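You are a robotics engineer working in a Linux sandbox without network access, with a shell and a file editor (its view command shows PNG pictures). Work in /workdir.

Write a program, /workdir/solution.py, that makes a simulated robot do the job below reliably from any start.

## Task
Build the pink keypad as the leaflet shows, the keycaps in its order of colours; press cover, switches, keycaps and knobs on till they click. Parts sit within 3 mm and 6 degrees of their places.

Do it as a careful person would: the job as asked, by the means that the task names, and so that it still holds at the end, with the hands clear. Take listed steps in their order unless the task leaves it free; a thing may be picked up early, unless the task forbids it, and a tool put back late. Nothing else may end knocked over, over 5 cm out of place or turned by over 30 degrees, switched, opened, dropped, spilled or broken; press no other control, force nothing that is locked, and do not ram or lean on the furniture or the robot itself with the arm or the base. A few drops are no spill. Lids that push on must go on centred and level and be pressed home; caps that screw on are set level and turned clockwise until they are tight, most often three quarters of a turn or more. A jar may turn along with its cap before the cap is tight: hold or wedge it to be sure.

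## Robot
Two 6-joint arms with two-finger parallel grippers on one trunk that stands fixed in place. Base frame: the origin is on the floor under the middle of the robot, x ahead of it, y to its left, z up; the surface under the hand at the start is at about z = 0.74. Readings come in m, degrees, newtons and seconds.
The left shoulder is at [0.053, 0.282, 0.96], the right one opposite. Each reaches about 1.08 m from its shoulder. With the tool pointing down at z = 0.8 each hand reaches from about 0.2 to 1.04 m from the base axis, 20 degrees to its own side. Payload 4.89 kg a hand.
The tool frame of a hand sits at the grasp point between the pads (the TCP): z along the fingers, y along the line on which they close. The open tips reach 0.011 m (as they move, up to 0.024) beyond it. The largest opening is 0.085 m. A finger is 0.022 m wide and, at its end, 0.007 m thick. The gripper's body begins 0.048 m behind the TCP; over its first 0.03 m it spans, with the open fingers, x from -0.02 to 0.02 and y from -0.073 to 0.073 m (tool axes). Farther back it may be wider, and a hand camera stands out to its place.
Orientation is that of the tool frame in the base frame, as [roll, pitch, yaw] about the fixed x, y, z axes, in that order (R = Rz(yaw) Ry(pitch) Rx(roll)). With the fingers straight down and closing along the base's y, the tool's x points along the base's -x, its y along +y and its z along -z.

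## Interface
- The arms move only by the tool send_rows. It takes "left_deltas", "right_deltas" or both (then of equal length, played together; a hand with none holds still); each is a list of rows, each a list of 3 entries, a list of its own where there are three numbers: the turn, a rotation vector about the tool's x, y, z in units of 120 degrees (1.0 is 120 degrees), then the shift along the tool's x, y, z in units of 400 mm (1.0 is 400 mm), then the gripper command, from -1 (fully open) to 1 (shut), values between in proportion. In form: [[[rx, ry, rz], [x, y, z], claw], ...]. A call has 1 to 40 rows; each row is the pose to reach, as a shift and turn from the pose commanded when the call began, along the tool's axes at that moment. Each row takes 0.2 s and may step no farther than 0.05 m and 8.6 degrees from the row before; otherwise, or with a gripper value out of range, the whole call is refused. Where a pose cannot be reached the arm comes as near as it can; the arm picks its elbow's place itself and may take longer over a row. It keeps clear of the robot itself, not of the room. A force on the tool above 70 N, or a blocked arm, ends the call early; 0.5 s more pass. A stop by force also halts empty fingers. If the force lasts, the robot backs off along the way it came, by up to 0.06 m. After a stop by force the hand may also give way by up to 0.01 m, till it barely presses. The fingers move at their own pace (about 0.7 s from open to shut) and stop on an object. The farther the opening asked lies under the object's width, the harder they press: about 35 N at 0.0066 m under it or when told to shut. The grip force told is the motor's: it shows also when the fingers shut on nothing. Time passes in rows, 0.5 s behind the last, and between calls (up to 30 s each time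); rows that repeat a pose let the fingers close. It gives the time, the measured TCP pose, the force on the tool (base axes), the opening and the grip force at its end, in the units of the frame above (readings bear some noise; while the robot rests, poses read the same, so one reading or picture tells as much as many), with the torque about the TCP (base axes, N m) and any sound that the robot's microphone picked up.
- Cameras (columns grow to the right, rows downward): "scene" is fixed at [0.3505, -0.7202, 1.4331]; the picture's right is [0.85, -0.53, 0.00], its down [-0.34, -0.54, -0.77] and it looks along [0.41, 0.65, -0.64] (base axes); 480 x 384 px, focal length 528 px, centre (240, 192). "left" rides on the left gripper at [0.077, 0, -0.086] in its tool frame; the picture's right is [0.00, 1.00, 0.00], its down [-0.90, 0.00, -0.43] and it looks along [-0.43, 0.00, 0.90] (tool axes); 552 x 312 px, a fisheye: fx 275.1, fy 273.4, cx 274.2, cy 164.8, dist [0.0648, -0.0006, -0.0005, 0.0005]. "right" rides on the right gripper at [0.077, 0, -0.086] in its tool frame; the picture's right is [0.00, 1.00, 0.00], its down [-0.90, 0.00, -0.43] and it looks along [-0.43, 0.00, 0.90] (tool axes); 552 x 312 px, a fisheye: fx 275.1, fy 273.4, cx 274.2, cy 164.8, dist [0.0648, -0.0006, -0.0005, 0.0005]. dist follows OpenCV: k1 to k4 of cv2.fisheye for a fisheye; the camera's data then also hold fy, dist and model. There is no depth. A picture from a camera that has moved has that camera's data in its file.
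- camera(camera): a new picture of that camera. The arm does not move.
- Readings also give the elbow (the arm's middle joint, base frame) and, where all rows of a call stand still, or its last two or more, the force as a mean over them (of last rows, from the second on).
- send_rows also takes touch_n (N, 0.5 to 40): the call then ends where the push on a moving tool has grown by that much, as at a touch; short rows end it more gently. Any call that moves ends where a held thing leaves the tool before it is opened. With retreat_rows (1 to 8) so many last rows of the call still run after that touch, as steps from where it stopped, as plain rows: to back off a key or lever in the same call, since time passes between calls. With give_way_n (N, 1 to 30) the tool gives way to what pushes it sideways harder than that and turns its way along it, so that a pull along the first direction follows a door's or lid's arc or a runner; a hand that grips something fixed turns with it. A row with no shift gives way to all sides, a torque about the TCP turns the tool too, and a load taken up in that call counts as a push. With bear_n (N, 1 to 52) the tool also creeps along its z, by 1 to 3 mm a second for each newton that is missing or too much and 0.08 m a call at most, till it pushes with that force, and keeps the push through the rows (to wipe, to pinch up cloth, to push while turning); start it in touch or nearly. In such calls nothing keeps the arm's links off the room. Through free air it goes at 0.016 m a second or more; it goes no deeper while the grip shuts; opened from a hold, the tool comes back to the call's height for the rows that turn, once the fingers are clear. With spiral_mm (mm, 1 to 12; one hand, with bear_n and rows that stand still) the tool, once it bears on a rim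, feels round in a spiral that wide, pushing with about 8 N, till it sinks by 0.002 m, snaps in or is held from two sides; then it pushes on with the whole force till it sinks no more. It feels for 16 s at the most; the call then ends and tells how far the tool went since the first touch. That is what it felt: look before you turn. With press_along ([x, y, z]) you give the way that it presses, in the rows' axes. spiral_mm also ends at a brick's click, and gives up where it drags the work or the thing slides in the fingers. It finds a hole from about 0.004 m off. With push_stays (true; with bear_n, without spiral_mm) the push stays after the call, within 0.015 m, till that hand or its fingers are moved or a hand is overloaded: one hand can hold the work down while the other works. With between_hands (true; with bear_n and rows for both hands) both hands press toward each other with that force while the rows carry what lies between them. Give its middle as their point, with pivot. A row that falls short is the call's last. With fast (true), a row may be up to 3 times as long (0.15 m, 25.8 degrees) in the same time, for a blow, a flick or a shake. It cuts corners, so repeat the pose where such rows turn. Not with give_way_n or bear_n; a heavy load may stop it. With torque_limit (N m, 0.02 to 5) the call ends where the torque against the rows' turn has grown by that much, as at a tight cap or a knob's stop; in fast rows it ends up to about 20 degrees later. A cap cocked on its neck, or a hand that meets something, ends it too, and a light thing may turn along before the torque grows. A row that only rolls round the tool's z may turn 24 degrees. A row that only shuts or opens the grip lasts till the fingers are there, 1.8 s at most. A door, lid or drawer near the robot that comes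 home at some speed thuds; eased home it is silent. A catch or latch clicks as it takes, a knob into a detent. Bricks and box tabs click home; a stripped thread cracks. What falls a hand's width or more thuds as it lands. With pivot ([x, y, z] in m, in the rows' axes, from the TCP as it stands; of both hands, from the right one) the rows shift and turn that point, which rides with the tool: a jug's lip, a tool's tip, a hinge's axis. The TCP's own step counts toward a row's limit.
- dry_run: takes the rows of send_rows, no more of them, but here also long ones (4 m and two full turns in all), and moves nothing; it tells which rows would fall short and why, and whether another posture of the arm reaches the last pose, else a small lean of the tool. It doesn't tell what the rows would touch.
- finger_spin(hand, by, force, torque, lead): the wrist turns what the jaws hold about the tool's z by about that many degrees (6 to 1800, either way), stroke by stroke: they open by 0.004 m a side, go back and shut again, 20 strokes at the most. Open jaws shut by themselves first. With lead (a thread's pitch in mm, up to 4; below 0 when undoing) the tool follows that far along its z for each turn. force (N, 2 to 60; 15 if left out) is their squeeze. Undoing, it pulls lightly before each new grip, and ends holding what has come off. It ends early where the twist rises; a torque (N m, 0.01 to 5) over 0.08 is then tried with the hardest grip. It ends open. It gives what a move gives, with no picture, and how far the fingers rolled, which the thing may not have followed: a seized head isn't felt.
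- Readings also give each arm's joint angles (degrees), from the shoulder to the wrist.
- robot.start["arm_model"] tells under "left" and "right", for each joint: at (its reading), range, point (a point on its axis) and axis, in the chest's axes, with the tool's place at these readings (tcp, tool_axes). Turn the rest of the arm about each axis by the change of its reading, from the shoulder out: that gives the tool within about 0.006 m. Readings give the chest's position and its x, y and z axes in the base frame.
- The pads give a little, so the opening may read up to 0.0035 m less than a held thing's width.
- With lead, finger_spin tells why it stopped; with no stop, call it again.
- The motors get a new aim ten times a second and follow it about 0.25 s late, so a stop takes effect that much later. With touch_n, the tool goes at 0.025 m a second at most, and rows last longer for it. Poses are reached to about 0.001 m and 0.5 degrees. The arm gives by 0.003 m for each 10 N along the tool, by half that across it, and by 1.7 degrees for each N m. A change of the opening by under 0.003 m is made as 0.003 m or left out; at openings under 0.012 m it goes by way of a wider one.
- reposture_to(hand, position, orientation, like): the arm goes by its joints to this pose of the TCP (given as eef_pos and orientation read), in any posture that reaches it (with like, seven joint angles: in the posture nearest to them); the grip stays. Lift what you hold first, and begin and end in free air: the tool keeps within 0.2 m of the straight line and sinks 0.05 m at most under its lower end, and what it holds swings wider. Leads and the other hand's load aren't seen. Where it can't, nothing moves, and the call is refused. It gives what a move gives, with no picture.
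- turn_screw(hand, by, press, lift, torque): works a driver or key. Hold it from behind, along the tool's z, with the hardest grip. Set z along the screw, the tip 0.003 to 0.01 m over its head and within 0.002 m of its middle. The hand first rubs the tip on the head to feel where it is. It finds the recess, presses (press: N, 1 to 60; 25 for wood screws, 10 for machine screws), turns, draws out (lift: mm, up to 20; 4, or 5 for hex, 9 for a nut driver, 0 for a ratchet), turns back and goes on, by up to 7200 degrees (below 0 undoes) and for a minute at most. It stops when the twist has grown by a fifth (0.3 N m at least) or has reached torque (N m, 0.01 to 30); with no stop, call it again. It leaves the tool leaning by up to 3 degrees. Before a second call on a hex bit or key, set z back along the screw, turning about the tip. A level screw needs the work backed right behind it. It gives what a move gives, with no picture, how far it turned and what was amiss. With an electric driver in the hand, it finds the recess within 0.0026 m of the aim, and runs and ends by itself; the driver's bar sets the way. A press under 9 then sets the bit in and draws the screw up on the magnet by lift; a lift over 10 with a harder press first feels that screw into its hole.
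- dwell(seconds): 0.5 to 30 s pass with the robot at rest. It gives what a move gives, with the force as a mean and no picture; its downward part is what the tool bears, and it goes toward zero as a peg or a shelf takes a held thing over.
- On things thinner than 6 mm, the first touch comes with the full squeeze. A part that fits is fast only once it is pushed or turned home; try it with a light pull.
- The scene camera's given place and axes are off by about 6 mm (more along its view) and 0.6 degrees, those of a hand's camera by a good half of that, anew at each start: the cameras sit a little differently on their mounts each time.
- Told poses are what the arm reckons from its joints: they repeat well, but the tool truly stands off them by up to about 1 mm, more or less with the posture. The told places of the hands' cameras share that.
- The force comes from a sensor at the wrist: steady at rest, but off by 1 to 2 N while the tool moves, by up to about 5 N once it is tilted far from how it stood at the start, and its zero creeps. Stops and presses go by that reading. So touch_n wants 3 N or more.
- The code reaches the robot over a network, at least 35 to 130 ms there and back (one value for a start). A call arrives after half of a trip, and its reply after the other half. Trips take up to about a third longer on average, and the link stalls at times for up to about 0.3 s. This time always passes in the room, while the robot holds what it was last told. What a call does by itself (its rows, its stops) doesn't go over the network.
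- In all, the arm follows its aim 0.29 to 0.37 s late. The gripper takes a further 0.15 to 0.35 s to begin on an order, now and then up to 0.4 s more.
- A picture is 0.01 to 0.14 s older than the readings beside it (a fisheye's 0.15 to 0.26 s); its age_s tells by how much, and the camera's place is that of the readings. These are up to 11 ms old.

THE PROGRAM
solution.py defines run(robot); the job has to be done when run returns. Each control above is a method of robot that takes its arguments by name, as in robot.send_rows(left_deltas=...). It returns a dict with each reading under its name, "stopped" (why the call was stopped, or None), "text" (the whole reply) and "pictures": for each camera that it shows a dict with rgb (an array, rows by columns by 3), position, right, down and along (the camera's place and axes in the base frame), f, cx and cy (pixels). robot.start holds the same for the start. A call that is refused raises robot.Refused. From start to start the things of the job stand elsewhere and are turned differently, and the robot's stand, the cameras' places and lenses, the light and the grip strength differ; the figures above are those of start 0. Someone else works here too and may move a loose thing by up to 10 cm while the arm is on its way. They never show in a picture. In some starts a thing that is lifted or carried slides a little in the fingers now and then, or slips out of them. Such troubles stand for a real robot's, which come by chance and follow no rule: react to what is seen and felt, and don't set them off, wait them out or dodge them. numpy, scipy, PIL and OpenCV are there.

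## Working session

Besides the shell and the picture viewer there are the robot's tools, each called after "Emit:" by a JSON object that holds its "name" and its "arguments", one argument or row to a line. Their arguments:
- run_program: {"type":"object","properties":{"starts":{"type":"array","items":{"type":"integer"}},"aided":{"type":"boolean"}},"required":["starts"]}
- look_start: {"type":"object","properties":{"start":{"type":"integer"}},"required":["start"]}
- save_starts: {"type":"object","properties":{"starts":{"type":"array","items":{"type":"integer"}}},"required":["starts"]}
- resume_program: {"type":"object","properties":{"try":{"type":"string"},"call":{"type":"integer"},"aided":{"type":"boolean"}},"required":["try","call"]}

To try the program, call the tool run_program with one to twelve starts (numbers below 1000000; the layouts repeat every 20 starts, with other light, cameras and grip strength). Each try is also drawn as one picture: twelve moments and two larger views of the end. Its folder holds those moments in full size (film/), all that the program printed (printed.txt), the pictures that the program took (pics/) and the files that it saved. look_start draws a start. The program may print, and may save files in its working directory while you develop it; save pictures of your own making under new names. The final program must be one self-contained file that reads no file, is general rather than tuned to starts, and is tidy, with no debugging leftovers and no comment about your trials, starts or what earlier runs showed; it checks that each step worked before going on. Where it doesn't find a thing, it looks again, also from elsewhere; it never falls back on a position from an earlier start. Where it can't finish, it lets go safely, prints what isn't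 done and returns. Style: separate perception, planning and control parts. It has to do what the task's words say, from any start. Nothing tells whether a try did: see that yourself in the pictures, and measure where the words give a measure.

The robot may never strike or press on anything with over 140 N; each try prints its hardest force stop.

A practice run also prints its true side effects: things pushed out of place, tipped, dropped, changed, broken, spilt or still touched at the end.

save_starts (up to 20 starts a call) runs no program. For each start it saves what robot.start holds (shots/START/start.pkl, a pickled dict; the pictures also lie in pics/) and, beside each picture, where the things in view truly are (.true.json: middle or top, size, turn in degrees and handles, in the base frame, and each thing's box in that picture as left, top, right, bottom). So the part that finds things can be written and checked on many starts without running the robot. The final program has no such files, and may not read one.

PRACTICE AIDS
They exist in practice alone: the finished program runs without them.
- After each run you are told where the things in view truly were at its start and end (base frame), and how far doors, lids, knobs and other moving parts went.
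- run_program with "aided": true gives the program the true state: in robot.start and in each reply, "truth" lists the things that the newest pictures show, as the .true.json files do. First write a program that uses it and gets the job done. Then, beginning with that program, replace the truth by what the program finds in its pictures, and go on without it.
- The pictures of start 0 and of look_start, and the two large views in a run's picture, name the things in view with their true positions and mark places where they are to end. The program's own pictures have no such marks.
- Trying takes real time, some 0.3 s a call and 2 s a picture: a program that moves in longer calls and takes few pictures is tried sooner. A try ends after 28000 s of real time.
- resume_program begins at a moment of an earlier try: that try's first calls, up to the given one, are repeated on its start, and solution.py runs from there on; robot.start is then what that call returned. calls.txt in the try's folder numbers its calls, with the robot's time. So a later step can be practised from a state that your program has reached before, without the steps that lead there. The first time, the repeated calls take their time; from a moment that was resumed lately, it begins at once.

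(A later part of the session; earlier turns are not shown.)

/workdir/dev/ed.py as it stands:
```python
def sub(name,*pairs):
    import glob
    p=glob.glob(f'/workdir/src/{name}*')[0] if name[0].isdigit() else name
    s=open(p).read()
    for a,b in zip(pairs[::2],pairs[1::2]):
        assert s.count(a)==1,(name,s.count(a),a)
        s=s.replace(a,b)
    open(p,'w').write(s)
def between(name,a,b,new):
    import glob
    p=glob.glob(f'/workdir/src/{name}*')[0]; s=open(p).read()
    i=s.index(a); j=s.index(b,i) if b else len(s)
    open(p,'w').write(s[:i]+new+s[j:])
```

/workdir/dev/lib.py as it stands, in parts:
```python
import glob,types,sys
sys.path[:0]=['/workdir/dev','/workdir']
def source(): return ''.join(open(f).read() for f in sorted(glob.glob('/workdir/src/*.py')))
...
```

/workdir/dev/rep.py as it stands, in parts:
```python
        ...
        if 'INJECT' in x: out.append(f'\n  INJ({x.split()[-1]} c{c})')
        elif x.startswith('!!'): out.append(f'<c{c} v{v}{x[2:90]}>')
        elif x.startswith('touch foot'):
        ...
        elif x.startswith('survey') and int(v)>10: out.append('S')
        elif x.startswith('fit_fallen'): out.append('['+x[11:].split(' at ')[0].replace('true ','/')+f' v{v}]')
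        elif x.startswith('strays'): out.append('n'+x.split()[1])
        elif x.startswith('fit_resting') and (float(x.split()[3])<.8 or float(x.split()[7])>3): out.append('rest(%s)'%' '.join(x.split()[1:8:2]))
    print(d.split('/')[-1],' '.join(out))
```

Emit:
{"name": "run_program", "arguments": {
  "starts": [23,24,33,35],
  "aided": true
}}

```text
start 23: the program ran to its end; ended at 4694 s after 2529 calls; force stops 0; side effects: kp board is still touched; picture: runs/027_start23/film.png
truly, at the start (base frame, m): keypad case middle [0.752, -0.121, 0.75], turned -86.0 degrees; keypad battery middle [0.94, -0.377, 0.745], turned -160.0 degrees; keypad board middle [0.722, 0.099, 0.753], turned -19.0 degrees; keypad cover middle [0.671, -0.079, 0.746], turned -90.0 degrees; key switch middle [0.834, -0.055, 0.748], turned -157.0 degrees; white keycap middle [0.578, -0.123, 0.745], turned 97.0 degrees; key switch middle [0.523, 0.114, 0.748], turned 89.0 degrees; yellow keycap middle [0.752, -0.34, 0.745], turned 167.0 degrees; key switch middle [0.728, 0.193, 0.748], turned -18.0 degrees; teal keycap middle [0.865, -0.115, 0.745], turned 167.0 degrees; key switch middle [0.575, -0.233, 0.748], turned -112.0 degrees; purple keycap middle [0.837, -0.256, 0.745], turned -10.0 degrees; key switch middle [0.67, 0.157, 0.748], turned 40.0 degrees; red keycap middle [0.713, -0.386, 0.745], turned 81.0 degrees; key switch middle [0.847, -0.188, 0.748], turned -85.0 degrees; green keycap middle [0.845, -0.357, 0.745], turned 106.0 degrees
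truly, at the end (base frame, m): keypad case middle [0.858, -0.109, 0.752], turned -85.0 degrees; keypad battery middle [0.847, -0.11, 0.745], turned -82.0 degrees; keypad board middle [0.675, 0.053, 0.959], turned -99.0 degrees; keypad cover middle [0.449, 0.225, 0.746], turned 145.0 degrees; white keycap middle [0.6, -0.193, 0.745], turned 53.0 degrees; key switch middle [0.523, 0.114, 0.748], turned 89.0 degrees; yellow keycap middle [0.752, -0.34, 0.745], turned 167.0 degrees; key switch middle [0.728, 0.193, 0.748], turned -18.0 degrees; teal keycap middle [0.871, -0.114, 0.745], turned 168.0 degrees; key switch middle [0.575, -0.233, 0.748], turned -112.0 degrees; purple keycap middle [0.837, -0.256, 0.745], turned -10.0 degrees; key switch middle [0.72, 0.164, 0.748], turned 10.0 degrees; red keycap middle [0.713, -0.386, 0.745], turned 81.0 degrees; key switch middle [0.85, -0.188, 0.748], turned -87.0 degrees; green keycap middle [0.845, -0.357, 0.745], turned 106.0 degrees; silver knob middle [0.615, -0.349, 0.748], turned -8.0 degrees
 switch, switch, switch, white keycap, yellow keycap, teal keycap, purple keycap, red keycap, green keycap, knob, knob.
solution.py:252: RuntimeWarning: invalid value encountered in sqrt
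  return np.sqrt(57 ** 2 - (opening / 2 - 6) ** 2) - 32.8
  r = _umath_linalg.det(a, signature=signature)
Traceback (most recent call last):
  File "solution.py", line 1826, in run
    try: _run(robot)
         ~~~~^^^^^^^
  File "solution.py", line 1714, in run
    builder.finish()
    ~~~~~~~~~~~~~~^^
  File "solution.py", line 1700, in finish
    self.set_down()
    ~~~~~~~~~~~~~^^
  File "solution.py", line 1490, in set_down
    self.terrain.note(self.look_from(lookout(tool, self.terrain, arm.load)))
                      ~~~~~~~~~~~~~~^^^^^^^^^^^^^^^^^^^^^^^^^^^^^^^^^^^^^^^
  File "solution.py", line 1283, in look_from
    self.travel(tool)
    ~~~~~~~~~~~^^^^^^
  File "solution.py", line 1277, in travel
    self.arm.follow(route(self.arm.aim, goal, self.terrain, self.arm.load), rest)
                    ~~~~~^^^^^^^^^^^^^^^^^^^^^^^^^^^^^^^^^^^^^^^^^^^^^^^^^
  File "solution.py", line 996, in route
    poses = [tool for a, b in zip(corners, corners[1:]) if not np.allclose(a, b, atol=1e-3) for tool in line(a, b)]
                                                                                                        ~~~~^^^^^^
  File "solution.py", line 983, in line
    swing, way = rotation_vector(inv(first) @ last), place(goal) - place(start)
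                 ~~~~~~~~~~~~~~~^^^^^^^^^^^^^^^^^^^
  File "solution.py", line 62, in rotation_vector
    return Rotation.from_matrix(frame[:3, :3]).as_rotvec(degrees=True)
           ~~~~~~~~~~~~~~~~~~~~^^^^^^^^^^^^^^^
  File "scipy/spatial/transform/_rotation.pyx", line 1159, in scipy.spatial.transform._rotation.Rotation.from_matrix
numpy.linalg.LinAlgError: SVD did not converge

END done 1 real 2327

start 24: the program ran to its end; ended at 2765 s after 1445 calls; force stops 0; side effects: none; picture: runs/027_start24/film.png
truly, at the start (base frame, m): keypad case middle [0.759, -0.054, 0.75], turned 89.0 degrees; keypad battery middle [0.746, -0.206, 0.745], turned -108.0 degrees; keypad board middle [0.67, 0.166, 0.75], turned -179.0 degrees; keypad cover middle [0.554, -0.062, 0.746], turned -8.0 degrees; key switch middle [0.703, 0.062, 0.748], turned 133.0 degrees; white keycap middle [0.85, -0.268, 0.745], turned 64.0 degrees; key switch middle [0.841, 0.16, 0.748], turned 52.0 degrees; yellow keycap middle [0.675, -0.271, 0.745], turned -41.0 degrees; key switch middle [0.863, -0.073, 0.748], turned 157.0 degrees; teal keycap middle [0.721, -0.307, 0.745], turned 30.0 degrees; key switch middle [0.631, 0.086, 0.748], turned -139.0 degrees; purple keycap middle [0.95, -0.383, 0.745], turned -91.0 degrees; key switch middle [0.674, -0.143, 0.748], turned 177.0 degrees; red keycap middle [0.881, -0.343, 0.745], turned 108.0 degrees; key switch middle [0.696, 0.019, 0.748], turned -87.0 degrees; green keycap middle [0.58, -0.164, 0.745], turned -30.0 degrees
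truly, at the end (base frame, m): keypad case middle [0.758, -0.055, 0.75], turned 89.0 degrees; keypad battery middle [0.84, 0.028, 0.745], turned -74.0 degrees; keypad board middle [0.727, -0.133, 0.772], turned -4.0 degrees; keypad cover middle [0.714, -0.104, 0.753], turned -54.0 degrees; key switch middle [0.703, 0.062, 0.748], turned 133.0 degrees; white keycap middle [0.85, -0.268, 0.745], turned 64.0 degrees; key switch middle [0.841, 0.16, 0.748], turned 52.0 degrees; yellow keycap middle [0.675, -0.271, 0.745], turned -41.0 degrees; key switch middle [0.908, -0.06, 0.748], turned -161.0 degrees; teal keycap middle [0.721, -0.307, 0.745], turned 30.0 degrees; key switch middle [0.631, 0.086, 0.748], turned -139.0 degrees; purple keycap middle [0.95, -0.383, 0.745], turned -91.0 degrees; key switch middle [0.669, -0.143, 0.748], turned 175.0 degrees; red keycap middle [0.881, -0.343, 0.745], turned 108.0 degrees; key switch middle [0.696, 0.019, 0.748], turned -87.0 degrees; green keycap middle [0.58, -0.164, 0.745], turned -30.0 degrees
the fingers did not close on it
the fingers did not close on it
the fingers did not close on it
the fingers did not close on it
the fingers met something
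the fingers did not close on it
it slipped out of the fingers
the fingers met something
Stopped because no battery was found. Not done: battery, board, cover, switch, switch, switch, switch, switch, switch, white keycap, yellow keycap, teal keycap, purple keycap, red keycap, green keycap, knob, knob.
END done 0 real 1363

start 33: the program ran to its end; ended at 3691 s after 1917 calls; force stops 0; side effects: none; picture: runs/027_start33/film.png
truly, at the start (base frame, m): keypad case middle [0.651, -0.122, 0.75], turned 90.0 degrees; keypad battery middle [0.605, -0.391, 0.745], turned -96.0 degrees; keypad board middle [0.553, 0.137, 0.75], turned -174.0 degrees; keypad cover middle [0.562, -0.108, 0.746], turned -92.0 degrees; key switch middle [0.759, 0.13, 0.748], turned 63.0 degrees; white keycap middle [0.789, -0.322, 0.745], turned -109.0 degrees; key switch middle [0.45, 0.046, 0.748], turned 19.0 degrees; yellow keycap middle [0.5, -0.101, 0.745], turned 123.0 degrees; key switch middle [0.629, 0.041, 0.748], turned -132.0 degrees; teal keycap middle [0.505, -0.224, 0.745], turned 63.0 degrees; key switch middle [0.772, -0.211, 0.748], turned 168.0 degrees; purple keycap middle [0.564, -0.293, 0.745], turned 163.0 degrees; key switch middle [0.725, -0.256, 0.748], turned -24.0 degrees; red keycap middle [0.655, -0.266, 0.745], turned -86.0 degrees; key switch middle [0.458, 0.158, 0.748], turned -6.0 degrees; green keycap middle [0.696, -0.299, 0.745], turned -137.0 degrees
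truly, at the end (base frame, m): keypad case middle [0.666, -0.132, 0.75], turned 86.0 degrees; keypad battery middle [0.614, 0.13, 0.745], turned -101.0 degrees; keypad board middle [0.479, -0.045, 0.75], turned -99.0 degrees; keypad cover middle [0.654, -0.19, 0.76], turned -138.0 degrees; key switch middle [0.759, 0.13, 0.748], turned 63.0 degrees; white keycap middle [0.789, -0.322, 0.745], turned -109.0 degrees; key switch middle [0.45, 0.046, 0.748], turned 19.0 degrees; yellow keycap middle [0.5, -0.101, 0.745], turned 123.0 degrees; key switch middle [0.629, 0.041, 0.748], turned -132.0 degrees; teal keycap middle [0.503, -0.232, 0.745], turned 63.0 degrees; key switch middle [0.772, -0.211, 0.748], turned 168.0 degrees; purple keycap middle [0.564, -0.293, 0.745], turned 163.0 degrees; key switch middle [0.725, -0.256, 0.748], turned -24.0 degrees; red keycap middle [0.655, -0.266, 0.745], turned -86.0 degrees; key switch middle [0.458, 0.173, 0.748], turned 9.0 degrees; green keycap middle [0.696, -0.299, 0.745], turned -137.0 degrees
it slipped out of the fingers
the fingers did not close on it
the fingers did not close on it
the fingers did not close on it
the fingers did not close on it
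the fingers did not close on it
the fingers met something
it would not stand upright
the arm fell short
the arm fell short
the arm fell short
the arm fell short
the fingers did not close on it
it slipped out of the fingers
it slipped out of the fingers
it would not stand upright
it slipped out of the fingers
the fingers met something
Stopped because the battery has fallen out of reach. Not done: battery, board, cover, switch, switch, switch, switch, switch, switch, white keycap, yellow keycap, teal keycap, purple keycap, red keycap, green keycap, knob, knob.
END done 0 real 1763

start 35: the program ran to its end; ended at 3119 s after 1649 calls; force stops 0; side effects: none; picture: runs/027_start35/film.png
truly, at the start (base frame, m): keypad case middle [0.673, 0.029, 0.75], turned -93.0 degrees; keypad battery middle [0.785, -0.254, 0.745], turned -33.0 degrees; keypad board middle [0.59, 0.225, 0.75], turned -153.0 degrees; keypad cover middle [0.579, -0.034, 0.746], turned -86.0 degrees; key switch middle [0.456, 0.071, 0.748], turned 142.0 degrees; white keycap middle [0.762, -0.125, 0.745], turned -93.0 degrees; key switch middle [0.741, -0.013, 0.748], turned 89.0 degrees; yellow keycap middle [0.712, -0.295, 0.745], turned 11.0 degrees; key switch middle [0.747, 0.276, 0.748], turned -98.0 degrees; teal keycap middle [0.652, -0.244, 0.745], turned 42.0 degrees; key switch middle [0.588, -0.201, 0.748], turned 175.0 degrees; purple keycap middle [0.646, -0.201, 0.745], turned -171.0 degrees; key switch middle [0.5, -0.034, 0.748], turned 40.0 degrees; red keycap middle [0.727, -0.175, 0.745], turned -134.0 degrees; key switch middle [0.448, -0.026, 0.748], turned 20.0 degrees; green keycap middle [0.496, 0.006, 0.745], turned 13.0 degrees
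truly, at the end (base frame, m): keypad case middle [0.673, 0.029, 0.75], turned -93.0 degrees; keypad battery middle [0.676, 0.029, 0.75], turned -92.0 degrees; keypad board middle [0.676, 0.03, 0.766], turned -93.0 degrees; keypad cover middle [0.56, -0.106, 0.745], turned -95.0 degrees; key switch middle [0.456, 0.068, 0.748], turned 151.0 degrees; white keycap middle [0.762, -0.125, 0.745], turned -93.0 degrees; key switch middle [0.751, -0.014, 0.748], turned 89.0 degrees; yellow keycap middle [0.712, -0.295, 0.745], turned 11.0 degrees; key switch middle [0.747, 0.276, 0.748], turned -98.0 degrees; teal keycap middle [0.652, -0.244, 0.745], turned 42.0 degrees; key switch middle [0.588, -0.201, 0.748], turned 175.0 degrees; purple keycap middle [0.646, -0.201, 0.745], turned -171.0 degrees; key switch middle [0.499, -0.032, 0.748], turned 37.0 degrees; red keycap middle [0.727, -0.175, 0.745], turned -134.0 degrees; key switch middle [0.448, -0.026, 0.748], turned 20.0 degrees; green keycap middle [0.496, 0.006, 0.745], turned 13.0 degrees
the fingers met something
the fingers did not close on it
the fingers did not close on it
the fingers did not close on it
the arm fell short
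the arm fell short
the arm fell short
the fingers met something
it would not stand upright
it would not stand upright
the fingers did not close on it
board: the fingers met something
board: the fingers did not close on it
END done 2 real 1549
```

```bash
cd /workdir; python3 - <<'E'
import sys; sys.path.insert(0,'/workdir/dev')
from ed import *
sub('/workdir/dev/rep.py',"        elif x.startswith('fit_fallen'): out.append('['+x[11:].split(' at ')[0].replace('true ','/')+f' v{v}]')","""        elif x.startswith('fit_fallen'):
            w=x[11:].split(' at ')[0].replace('true ','/')
            if float(w.split()[1][1:])>.3: out.append('['+w.replace(' q0','').replace(' /','/')+f' v{v}]')""",
"elif x.startswith('!!'): out.append(f'<c{c} v{v}{x[2:90]}>')","elif x.startswith('!!'): out.append(f'<c{c} v{v}{x[2:90].replace(\"the fingers \",\"\")}>')")
E
python3 dev/rep.py 027 | grep -v -E "^ *(File|\^|~|try|self|buil|pos|swi|ret|u,|rai|Trace|nump)|^$" | cut -c1-620
```

```text
027_start23 none(v21) 
  INJ(knob c57) S n2 [T.82 t180 true? v36] [T.35 t90 true? v40] [T.50 t90 true? v57] [T.75 t0 true? v62] 
  INJ(battery c172) S n5 [T.67 t0/e1 t0 v81] [T.66 t0/e1 t0 v85] rest(board 0.76 741 5) 
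  INJ(board c254) S 
  INJ(cover c285) S 
  INJ(knob c314) S n18 [T.32 t180 true? v134] [T.34 t180 true? v138] [K.35 t108 true? v150] <c389 v154 met something> S n16 [T.33 t180 true? v167] [T.34 t180 true? v171] [K.34 t99 true? v183] [K.31 t96 true? v187] <c463 v187 met something> S n19 [T.35 t180 true? v200] [T.34 t180 true? v204] [K.36 t101 true? v216] [K.32 t104 true? v220] <c537 v220 met something> S n22 [T.35 t180 true? v233] [T.34 t180 true? v237] [K.33 t121 true? v249] [K.34 t95 true? v253] S n19 [T.31 t90 true? v274] [K.32 t90 true? v286] [K.32 t104 true? v290] [K.36 t111 true? v294] <c708 v294 met something> S n21 [T.31 t90 true? v307] [K.34 t11
  INJ(board c1062) S rest(cover 0.76 741 1) <c1087 v460 met something> S none(v470) 
  INJ(knob c1118) S n23 [T.42 t90 true? v485] [T.40 t90 true? v493] [K.44 t102 true? v497] [K.48 t98 true? v501] [K.37 t49 true? v505] [T.74 t0 true? v510] rest(board 0.71 756 5) 
  INJ(board c1219) S <c1244 v523 met something> S 
  INJ(knob c1273) S n28 [T.41 t90 true? v547] [T.34 t90 true? v551] [T.90 t180 true? v555] [K.34 t50 true? v559] [K.35 t105 true? v563] [K.35 t95 true? v567] [T.48 t90 true? v573] [T.75 t0 true? v578] S n27 S n24 [K.52 t13/e148 t0 v624] [K.55 t31/e84 t0 v628] [K.45 t0/e26 t0 v632] <c1506 v632 battery: did not close on it> S n26 [K.53 t18/e147 t0 v657] [K.51 t9/e61 t0 v661] [K.48 t36/e15 t0 v665] none(v666) S n22 S n26 [K.55 t30/e148 t0 v712] [K.49 t7/e78 t0 v716] [K.47 t5/e13 t0 v720] <c1702 v720 battery: did not close on it> S n26 [K.48 t0/e80 t0 v745] [K.48 t10/e10 t0 v749] [K.48 t1/e11 t0 v753] <c1779 v753 bat
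 
 <c2529 v1075 END done 1 real 2327>
027_start24 
  INJ(knob c55) S n2 [T.38 t90 true? v35] [T.73 t0 true? v52] 
  INJ(battery c139) S n8 [T.65 t0/e3 t0 v75] rest(board 0.74 738 2) 
  INJ(board c222) S 
  INJ(cover c251) S 
  INJ(knob c281) S n22 [T.34 t180 true? v124] [T.40 t180 true? v128] [T.32 t90 true? v132] [K.49 t2 true? v144] [T.45 t90 true? v149] [T.73 t0 true? v154] S n16 S n17 [K.33 t64/e149 t0 v200] [K.37 t5/e110 t0 v204] [K.42 t0/e31 t0 v208] <c512 v208 did not close on it> S n19 [K.33 t90/e73 t0 v237] [K.43 t36/e29 t0 v241] <c589 v241 did not close on it> S n16 [K.32 t90/e83 t0 v270] [K.42 t3/e29 t0 v274] <c667 v274 did not close on it> S n18 [K.31 t88/e91 t0 v303] [K.39 t90/e34 t0 v307] <c744 v307 did not close on it> S n23 [K.37 t14/e13 t0 v340] <c819 v340 met something> S n19 [K.32 t12/e18 t0 v373] <c896 v373 did no
  INJ(board c907) S 
  INJ(cover c937) S 
  INJ(knob c967) S n30 [T.57 t90 true? v410] [T.61 t90 true? v414] [T.37 t180 true? v418] [K.33 t70 true? v422] [K.34 t28 true? v426] [K.40 t173 true? v430] 
  DROP(c1045) <c1045 v430 it slipped out of the fingers> S n37 [T.57 t90 true? v443] [T.43 t180 true? v447] [T.47 t90 true? v451] [K.32 t75 true? v455] [K.31 t27 true? v459] [K.42 t164 true? v463] [T.72 t0 true? v468] rest(board 0.77 754 12) 
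  INJ(board c1148) S rest(cover 0.80 748 17) <c1174 v481 met something> S 
  INJ(knob c1204) S n31 [T.33 t90 true? v505] [T.48 t90 true? v509] [T.52 t90 true? v513] [K.62 t166 true? v517] [K.37 t95 true? v521] [T.45 t90 true? v530] [T.72 t0 true? v535] S n29 [T.42 t90/e193 t180 v552] [T.64 t0/e1 t180 v556] none(v557) S n28 [T.42 t90/e195 t180 v574] [T.63 t0/e2 t180 v578] [K.46 t1/e170 t180 v582] [K.52 t0/e166 t180 v586] none(v591) <c1435 v591 Stopped because no battery was found. Not done: battery, board, cover, switch, switch, > <c1445 v591 END done 0 real 1363>
027_start33 
  INJ(knob c56) S n5 [T.74 t180 true? v35] [T.50 t90 true? v59] [T.73 t0 true? v64] none(v67) S n5 [T.66 t0/e1 t0 v84] [T.67 t0/e1 t0 v88] 
  INJ(battery c227) S n3 [T.66 t0/e2 t0 v107] [T.66 t0/e1 t0 v111] rest(board 0.79 739 2) 
  DROP(c309) <c309 v125 it slipped out of the fingers> S 
  INJ(cover c339) S 
  INJ(knob c368) S n22 [T.52 t90 true? v160] [T.51 t90 true? v164] [T.82 t180 true? v168] [T.42 t90 true? v186] [T.73 t0 true? v192] 
  INJ(battery c493) S n17 [T.45 t0/e5 t11 v207] [K.43 t38/e189 t11 v219] [K.56 t18/e1 t11 v227] <c569 v227 did not close on it> S n21 [T.49 t90/e8 t0 v248] [K.47 t45/e189 t0 v252] [K.60 t0/e2 t0 v260] <c646 v260 did not close on it> S n18 [T.49 t90/e10 t0 v281] [K.42 t4/e193 t0 v285] [K.60 t6/e2 t0 v293] <c722 v293 did not close on it> S n19 [T.53 t0/e4 t0 v314] [K.45 t15/e200 t0 v318] [K.63 t15/e2 t0 v326] <c799 v326 did not close on it> S n23 [T.52 t0/e3 t0 v347] [K.45 t42/e204 t0 v351] [K.61 t5/e2 t0 v359] <c876 v359 did not close on it> 
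  INJ(board c889) S rest(cover 0.80 748 11) <c914 v373 met something> S 
  INJ(knob c943) S n25 [T.55 t180 true? v397] [T.57 t90 true? v401] [T.57 t90 true? v405] [K.32 t106 true? v409] [T.57 t90 true? v422] [T.55 t90 true? v427] [T.55 t90 true? v432] [T.54 t90 true? v437] [T.53 t90 true? v442] <c1120 v443 it would not stand upright> S n26 [T.53 t180 true? v456] [T.53 t90 true? v460] [T.53 t90 true? v464] [K.31 t82 true? v468] [T.52 t90 true? v484] <c1224 v485 the arm fell short> <c1228 v486 the arm fell short> <c1232 v487 the arm fell short> <c1236 v488 the arm fell short> rest(board 0.85 753 7) 
  INJ(board c1246) S rest(cover 0.84 748 5) 
  INJ(cover c1276) S none(v511) <c1307 v513 did not close on it> S n26 [T.33 t90 true? v526] [T.53 t90 true? v530] [T.52 t90 true? v534] [K.39 t120 true? v538] [K.40 t102 true? v542] 
  DROP(c1387) <c1387 v546 it slipped out of the fingers> S n39 [T.33 t90 true? v559] [T.53 t90 true? v567] [K.39 t118 true? v571] [K.39 t93 true? v575] 
  DROP(c1463) <c1463 v579 it slipped out of the fingers> S n33 [T.32 t90 true? v592] [T.38 t90 true? v595] [T.44 t90 true? v599] [K.36 t60 true? v603] [K.39 t98 true? v607] [T.45 t90 true? v619] [T.47 t90 true? v627] [T.45 t90 true? v635] [T.57 t90 true? v643] [T.54 t90 true? v648] <c1672 v652 it would not stand upright> S n37 [T.33 t90 true? v665] [T.55 t90 true? v669] [T.54 t90 true? v673] [K.35 t60 true? v677] [K.42 t110 true? v681] [T.56 t90 true? v690] [T.55 t90 true? v695] [T.54 t90 true? v700] 
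  DROP(c1806) <c1806 v700 it slipped out of the fingers> S n49 [T.33 t90 true? v713] [K.38 t117 true? v721] [K.39 t103 true? v725] <c1872 v729 met something> S n34 [T.47 t90/e257 t180 v749] <c1915 v749 Stopped because the battery has fallen out of reach. Not done: battery, board, cover, s> <c1917 v749 END done 0 real 1763>
027_start35 
  INJ(knob c55) S n2 [T.53 t90 true? v35] [T.77 t0 true? v56] 
  INJ(battery c148) S n11 [T.64 t0/e1 t0 v75] [T.64 t0/e2 t0 v79] rest(board 0.67 739 2) 
  INJ(board c231) S rest(cover 0.80 740 10) <c257 v104 met something> S 
  INJ(knob c286) S n27 [T.35 t180 true? v128] [T.31 t90 true? v132] [T.76 t0 true? v136] S n21 <c407 v169 did not close on it> S n21 [T.44 t90/e108 t0 v182] <c484 v202 did not close on it> S n25 [T.32 t90/e143 t0 v223] <c563 v235 did not close on it> S n28 [T.32 t90/e143 t0 v252] [K.31 t10/e21 t0 v268] <c643 v269 the arm fell short> <c645 v269 the arm fell short> <c647 v269 the arm fell short> rest(board 0.69 740 2) 
  INJ(board c657) S 
  INJ(cover c687) S 
  INJ(knob c716) S n36 [T.56 t90 true? v306] [T.56 t90 true? v310] [T.53 t90 true? v314] [K.44 t99 true? v322] [K.46 t115 true? v326] <c790 v326 met something> S n34 [T.55 t90 true? v339] [T.55 t90 true? v343] [T.53 t90 true? v347] [K.47 t126 true? v355] [K.42 t0 true? v359] [T.58 t90 true? v367] [T.52 t90 true? v375] [T.53 t90 true? v380] [T.60 t90 true? v388] [T.57 t90 true? v393] <c988 v394 it would not stand upright> S n42 [T.51 t90 true? v407] [T.42 t90 true? v411] [T.58 t90 true? v415] [K.42 t93 true? v423] [K.39 t90 true? v427] [T.53 t90 true? v432] [T.58 t90 true? v440] [T.58 t90 true? v445] [T.54 t90 tru
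  INJ(board c1312) S rest(cover 0.59 740 2) <c1339 v519 did not close on it> S 
  INJ(knob c1368) S n36 [T.42 t90 true? v543] [T.81 t180 true? v547] [T.36 t90 true? v551] [T.47 t90 true? v569] [T.77 t0 true? v574] laid(0.75 1.0) ba| rest(board 0.63 769 25) none(v583) rest(board 0.51 749 3) none(v584) S rest(board 0.65 751 1) <c1545 v599 board: met something> S rest(board 0.64 782 23) none(v609) S rest(board 0.63 764 23) <c1595 v621 board: did not close on it> S rest(board 0.55 754 7) laid(0.56 0.6) bo| <c1649 v641 END done 2 real 1549>
```

```bash
cd /workdir; ls; wc -l src/*.py; cat build.sh; cat src/00_head.py src/10_geometry.py src/20_models.py
```

```text
build.sh
dev
last.sh
montage.py
pics
resume.sh
runs
shots
shots.sh
show.sh
solution.py
src
start0
trace.txt
v.py
viz
   20 src/00_head.py
   70 src/10_geometry.py
  148 src/20_models.py
  109 src/30_view.py
  105 src/40_fit.py
  180 src/50_find.py
  121 src/52_fallen.py
   95 src/55_leaflet.py
  286 src/60_plan.py
  119 src/70_arm.py
  461 src/80_job.py
 1714 total
#!/bin/bash
# build.sh [dev] [extra.py]
cd /workdir; cat src/*.py > solution.py
if [ "$1" = dev ]; then python3 - <<P
h=open('dev/harness.py').read().replace('#SPIES',open('dev/spies.py').read()+(open('$2').read() if '$2' else ''))
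open('solution.py','a').write(h)
P
fi
python3 -c "import solution" && wc -l solution.py
"""Builds the pink keypad: battery, board, cover, six switches, six keycaps and two knobs.

The right hand's camera surveys the table, reads the order of colours off the leaflet and measures
each part and its seat by fitting edge models. Each part is then picked, checked in the fingers,
lowered till it touches and, where it clicks, pressed till the click is heard.
"""
import itertools
from collections import Counter
from contextlib import suppress
from dataclasses import dataclass, field, replace
from functools import cache, cached_property

import cv2
import numpy as np
from numpy.linalg import inv, norm
from scipy.ndimage import minimum_filter1d
from scipy.optimize import least_squares
from scipy.spatial.transform import Rotation


# ---------------------------------------------------------------------------------------------
# Geometry: millimetres and degrees throughout; a pose is a 4 x 4 matrix
# ---------------------------------------------------------------------------------------------

def pose(position=(0, 0, 0), rotation=np.eye(3)):
    matrix = np.eye(4)
    matrix[:3, :3], matrix[:3, 3] = rotation, position
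    return matrix


def shift(x=0.0, y=0.0, z=0.0):
    return pose((x, y, z))


def turn(x=0.0, y=0.0, z=0.0):
    """The pose turned by this rotation vector."""
    return pose(rotation=Rotation.from_rotvec([x, y, z], degrees=True).as_matrix())


def twist(step):
    return shift(*step[:3]) @ turn(*step[3:])


def flat(x, y, z, yaw):
    return shift(x, y, z) @ turn(z=yaw)


def apply(frame, points):
    return np.asarray(points, float) @ frame[:3, :3].T + frame[:3, 3]


def apply_each(frames, points):
    """The points in each of these frames, indexed by frame and then by point."""
    return points @ frames[:, :3, :3].transpose(0, 2, 1) + frames[:, None, :3, 3]


def place(frame):
    return frame[:3, 3]


def rotation_vector(frame):
    return Rotation.from_matrix(frame[:3, :3]).as_rotvec(degrees=True)


def yaw_of(frame):
    return np.degrees(np.arctan2(frame[1, 0], frame[0, 0]))


def tilt_of(frame):
    """The angle between the frame's z and straight up."""
    return np.degrees(np.arccos(np.clip(frame[2, 2], -1, 1)))


def wrap(angle, period=360.0):
    return (angle + period / 2) % period - period / 2


def apart(a, b):
    """Level distance between two poses."""
    return np.hypot(*(a[:2, 3] - b[:2, 3]))


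def alike(a, b):
    """Whether two poses of the tool put its fingers in about the same places."""
    return apart(a, b) < 25 and abs(wrap(yaw_of(a) - yaw_of(b), 180)) < 25


def box_corners(x, y, z):
    return np.array(list(itertools.product(x, y, z)), float)


# ---------------------------------------------------------------------------------------------
# The kit: each part's frame lies in the middle of its foot, with x along its length
# ---------------------------------------------------------------------------------------------
# An edge model has a row for each sample: the point, the level direction out of the material,
# and the height of the wall that hangs from the edge (below 0) or stands on it (above 0).
# Samples with the wall OUTLINE count only where they lie on the model's outline.
OUTLINE = 99.0


def oblong(half_x, half_y, z, wall=0.0, corner=1.5, spacing=3.0):
    rows = []
    for sign in (-1, 1):
        for x in np.linspace(-1, 1, max(3, int(2 * half_x / spacing))) * (half_x - corner):
            rows.append((x, sign * half_y, z, 0, sign, 0, wall))
        for y in np.linspace(-1, 1, max(3, int(2 * half_y / spacing))) * (half_y - corner):
            rows.append((sign * half_x, y, z, sign, 0, 0, wall))
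    return np.array(rows, float)


def circle(radius, z, wall=0.0, count=32):
    angles = np.arange(count) * 2 * np.pi / count
    return np.array([(radius * c, radius * s, z, c, s, 0, wall)
                     for c, s in zip(np.cos(angles), np.sin(angles))])


def drum(radius, height):
    return np.vstack([circle(radius, z, count=16)[:, :3] for z in (0, height)])


def hollow(edges):
    return edges * [1, 1, 1, -1, -1, -1, 1]


def moved(edges, frame):
    return np.column_stack([apply(frame, edges[:, :3]), edges[:, 3:6] @ frame[:3, :3].T, edges[:, 6]])


KEY_PLACES = (-55, -33, -11, 11, 33, 55)
KNOB_PLACES = (-83, 83)
COLOURS = ('white', 'yellow', 'teal', 'purple', 'red', 'green')
TAB = np.array([(x, y, 7) for x in range(-83, -67, 3) for y in (-28.5, -29.5)])
SOCKET = np.array([(x, y, 3) for x in range(-4, 5, 2) for y in (15, 18)])

CASE_SHELL = np.vstack([oblong(104, 26, 11.8, -9.6, 8, 5), oblong(104, 26, 2.2, 9.6, 8, 5)])
CASE_INSIDE = np.vstack(
    [hollow(oblong(98.8, 21, 13.7, -8.9, 6, 5)), hollow(oblong(98.8, 21, 4.8, 8.9, 6, 5))]
    + [moved(circle(3.45, 16.2, count=12), shift(x, y)) for x in (-66, 66) for y in (-13, 13)])
BATTERY_EDGES = np.vstack([oblong(27.8, 9, 10.5, -10.5, 2, 2), oblong(27.8, 9, 0, 10.5, 2, 2)]
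                          + [[(x, y, 10.5, 1, 0, 0, 0)] for x in (-8.65, 8.65) for y in range(-7, 8, 2)])
BOARD_EDGES = np.vstack(
    [oblong(96, 20, 1.5, -1.5, 4, 4), moved(oblong(6, 3.5, 0, -2.2), shift(0, 16.5, 3.7))]
    + [moved(oblong(6, 6, 6.7, -5.2), shift(x)) for x in KNOB_PLACES]
    + [moved(circle(1.87, 1.5, count=8), shift(x, 13)) for x in (-66, 66)])
COVER_RIM = oblong(104, 26, 11, -11, 8, 4)
KEY_HOLE = hollow(oblong(6.9, 6.9, 11, -1.5, 2, 2.5))
KNOB_HOLE = hollow(oblong(6.7, 6.7, 11, -1.5, 2, 2.5))
COVER_EDGES = np.vstack([COVER_RIM] + [moved(KEY_HOLE, shift(x)) for x in KEY_PLACES]
                        + [moved(KNOB_HOLE, shift(x)) for x in KNOB_PLACES])
STEM = circle(2.65, 15.3, -3.8, 16)
SWITCH_STEPS = ((6.7, 0), (7.8, 4.8), (7.8, 6), (7.2, 11.5))
SWITCH_EDGES = np.vstack([oblong(half, half, z, OUTLINE, 1, 1.5) for half, z in SWITCH_STEPS] + [STEM])
SEATED_SWITCH = np.vstack([oblong(7.8, 7.8, 4.8, 6.7), oblong(7.2, 7.2, 11.5, -6.7), STEM])
KEYCAP_EDGES = np.vstack([circle(9, 10, -10, 40), circle(9, 0, 10, 40)])
KNOB_EDGES = circle(9.4, 15, count=40)


# A part's signs tell it in a chart of colour labels. Each names some labels, a patch of the part's
# frame, and the shares of that patch with these labels that speak against it and for it.
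UNSEEN, TABLE, WHITE, DARK, RED, PURPLE, BLUE, TEAL, GREEN, YELLOW, OTHER = range(11)
SOLID = tuple(range(WHITE, OTHER + 1))
PALE = (WHITE, RED)
LABEL_OF = dict(zip(COLOURS, (WHITE, YELLOW, TEAL, PURPLE, RED, GREEN)))


def patch(half_x, half_y, at=(0,)):
    return lambda x, y: np.any([(abs(x - middle) < half_x) & (abs(y) < half_y) for middle in at], axis=0)


def border(half_x, half_y):
    return lambda x, y: patch(half_x + 6, half_y + 6)(x, y) & ~patch(half_x, half_y)(x, y)


def ring(inner, outer):
    return lambda x, y: (inner <= np.hypot(x, y)) & (np.hypot(x, y) < outer)


@dataclass(frozen=True, eq=False)
class Part:
    name: str
    edges: np.ndarray
    signs: tuple
    size: tuple                 # half length, half width, height
    period: float               # it looks the same again after this turn; 0 if it is round
    face: float = 9.0           # height of most of what shows from above
    hull: np.ndarray = None     # for a small part: the corners of its body,
    labels: tuple = ()          # its colours,
    rests: tuple = ()           # the tilts about its x at which it can come to rest,
    mark: tuple = ()            # and its mark: height, the way it faces, the least cosine at which it shows

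    @property
    def long(self):
        return self.size[0] > 50

    @property
    def middle(self):
        return np.array([0, 0, self.size[2] / 2])

    @property
    def corners(self):
        return box_corners((-self.size[0], self.size[0]), (-self.size[1], self.size[1]), (0, self.size[2]))

    @property
    def body(self):
        """Points that bound the part closely, with the stem of a switch."""
        return self.corners if self.long else np.vstack([self.hull, drum(2.6, self.size[2])])


ALONE = ((TABLE,), ring(14, 19), 0.1, 1)
HOLES = patch(4.5, 4.5, KEY_PLACES + KNOB_PLACES)

CASE = Part('case', np.vstack([CASE_SHELL, CASE_INSIDE]), size=(104, 26, 14), period=180,
            signs=((PALE, patch(102, 24), 0.4, 1), ((RED,), patch(102, 24), 0, 0.5), (PALE, HOLES, 0.4, 0.9),
                   (PALE, border(105, 28), 0.8, 0)))
FILLED_CASE_SIGNS = ((SOLID, patch(102, 24), 0.6, 1), (PALE, border(97, 19), 0.2, 0.7), (SOLID, border(108, 34), 0.8, 0))
BATTERY = Part('battery', BATTERY_EDGES, size=(27.8, 9, 10.5), period=180,
               signs=(((YELLOW,), patch(7, 7), 0, 0.7), ((WHITE, DARK), patch(8, 8, (-19, 19)), 0.2, 1),
                      ((WHITE, DARK, YELLOW), border(29, 11), 0.8, 0)),
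               hull=box_corners((-27.8, 27.8), (-9, 9), (0, 10.5)), labels=(WHITE, DARK, YELLOW), rests=(0, 90))
BOARD = Part('board', BOARD_EDGES, size=(96, 20, 20), period=180, face=4,
             signs=(((BLUE,), patch(95, 19), 0.1, 0.8), (SOLID, patch(95, 19), 0.5, 1),
                    ((BLUE,), border(98, 22), 0.5, 0)))
COVER = Part('cover', COVER_EDGES, size=(104, 26, 11), period=180,
             signs=((PALE, patch(102, 24), 0.2, 0.85), ((WHITE,), patch(102, 24), 0, 0.3), (PALE, HOLES, 0.9, 0),
                    (PALE, border(105, 28), 0.8, 0)))
SWITCH = Part('switch', SWITCH_EDGES, size=(7.8, 7.8, 15.3), period=90,
              signs=((SOLID, ring(0, 7.5), 0.4, 1), ((RED,), ring(0, 8), 0, 0.1), ((RED,), ring(0, 8), 0.85, 0.55),
                     ((WHITE, DARK, RED), ring(0, 7.5), 0.4, 0.8), ALONE),
              hull=np.vstack([box_corners((-half, half), (-half, half), (z,)) for half, z in SWITCH_STEPS]),
              labels=(DARK,), rests=(0, 76, 99, 136, 180), mark=(14.2, 1, -0.3))
KEYCAPS = {colour: Part(colour + ' keycap', KEYCAP_EDGES, size=(9, 9, 10), period=0,
                        signs=(((LABEL_OF[colour],), ring(0, 8), 0.3, 1), ALONE),
                        hull=drum(9, 10), labels=(LABEL_OF[colour],), rests=(0, 90, 180), mark=(0, -1, 0.3))
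           for colour in COLOURS}
KNOB = Part('knob', KNOB_EDGES, size=(10, 10, 15), period=0, face=14,
            signs=(((WHITE,), ring(0, 8), 0.3, 1), ALONE),
            hull=drum(9.8, 15), labels=(WHITE, DARK), rests=(0, 90, 180), mark=(0, -1, 0.3))
```

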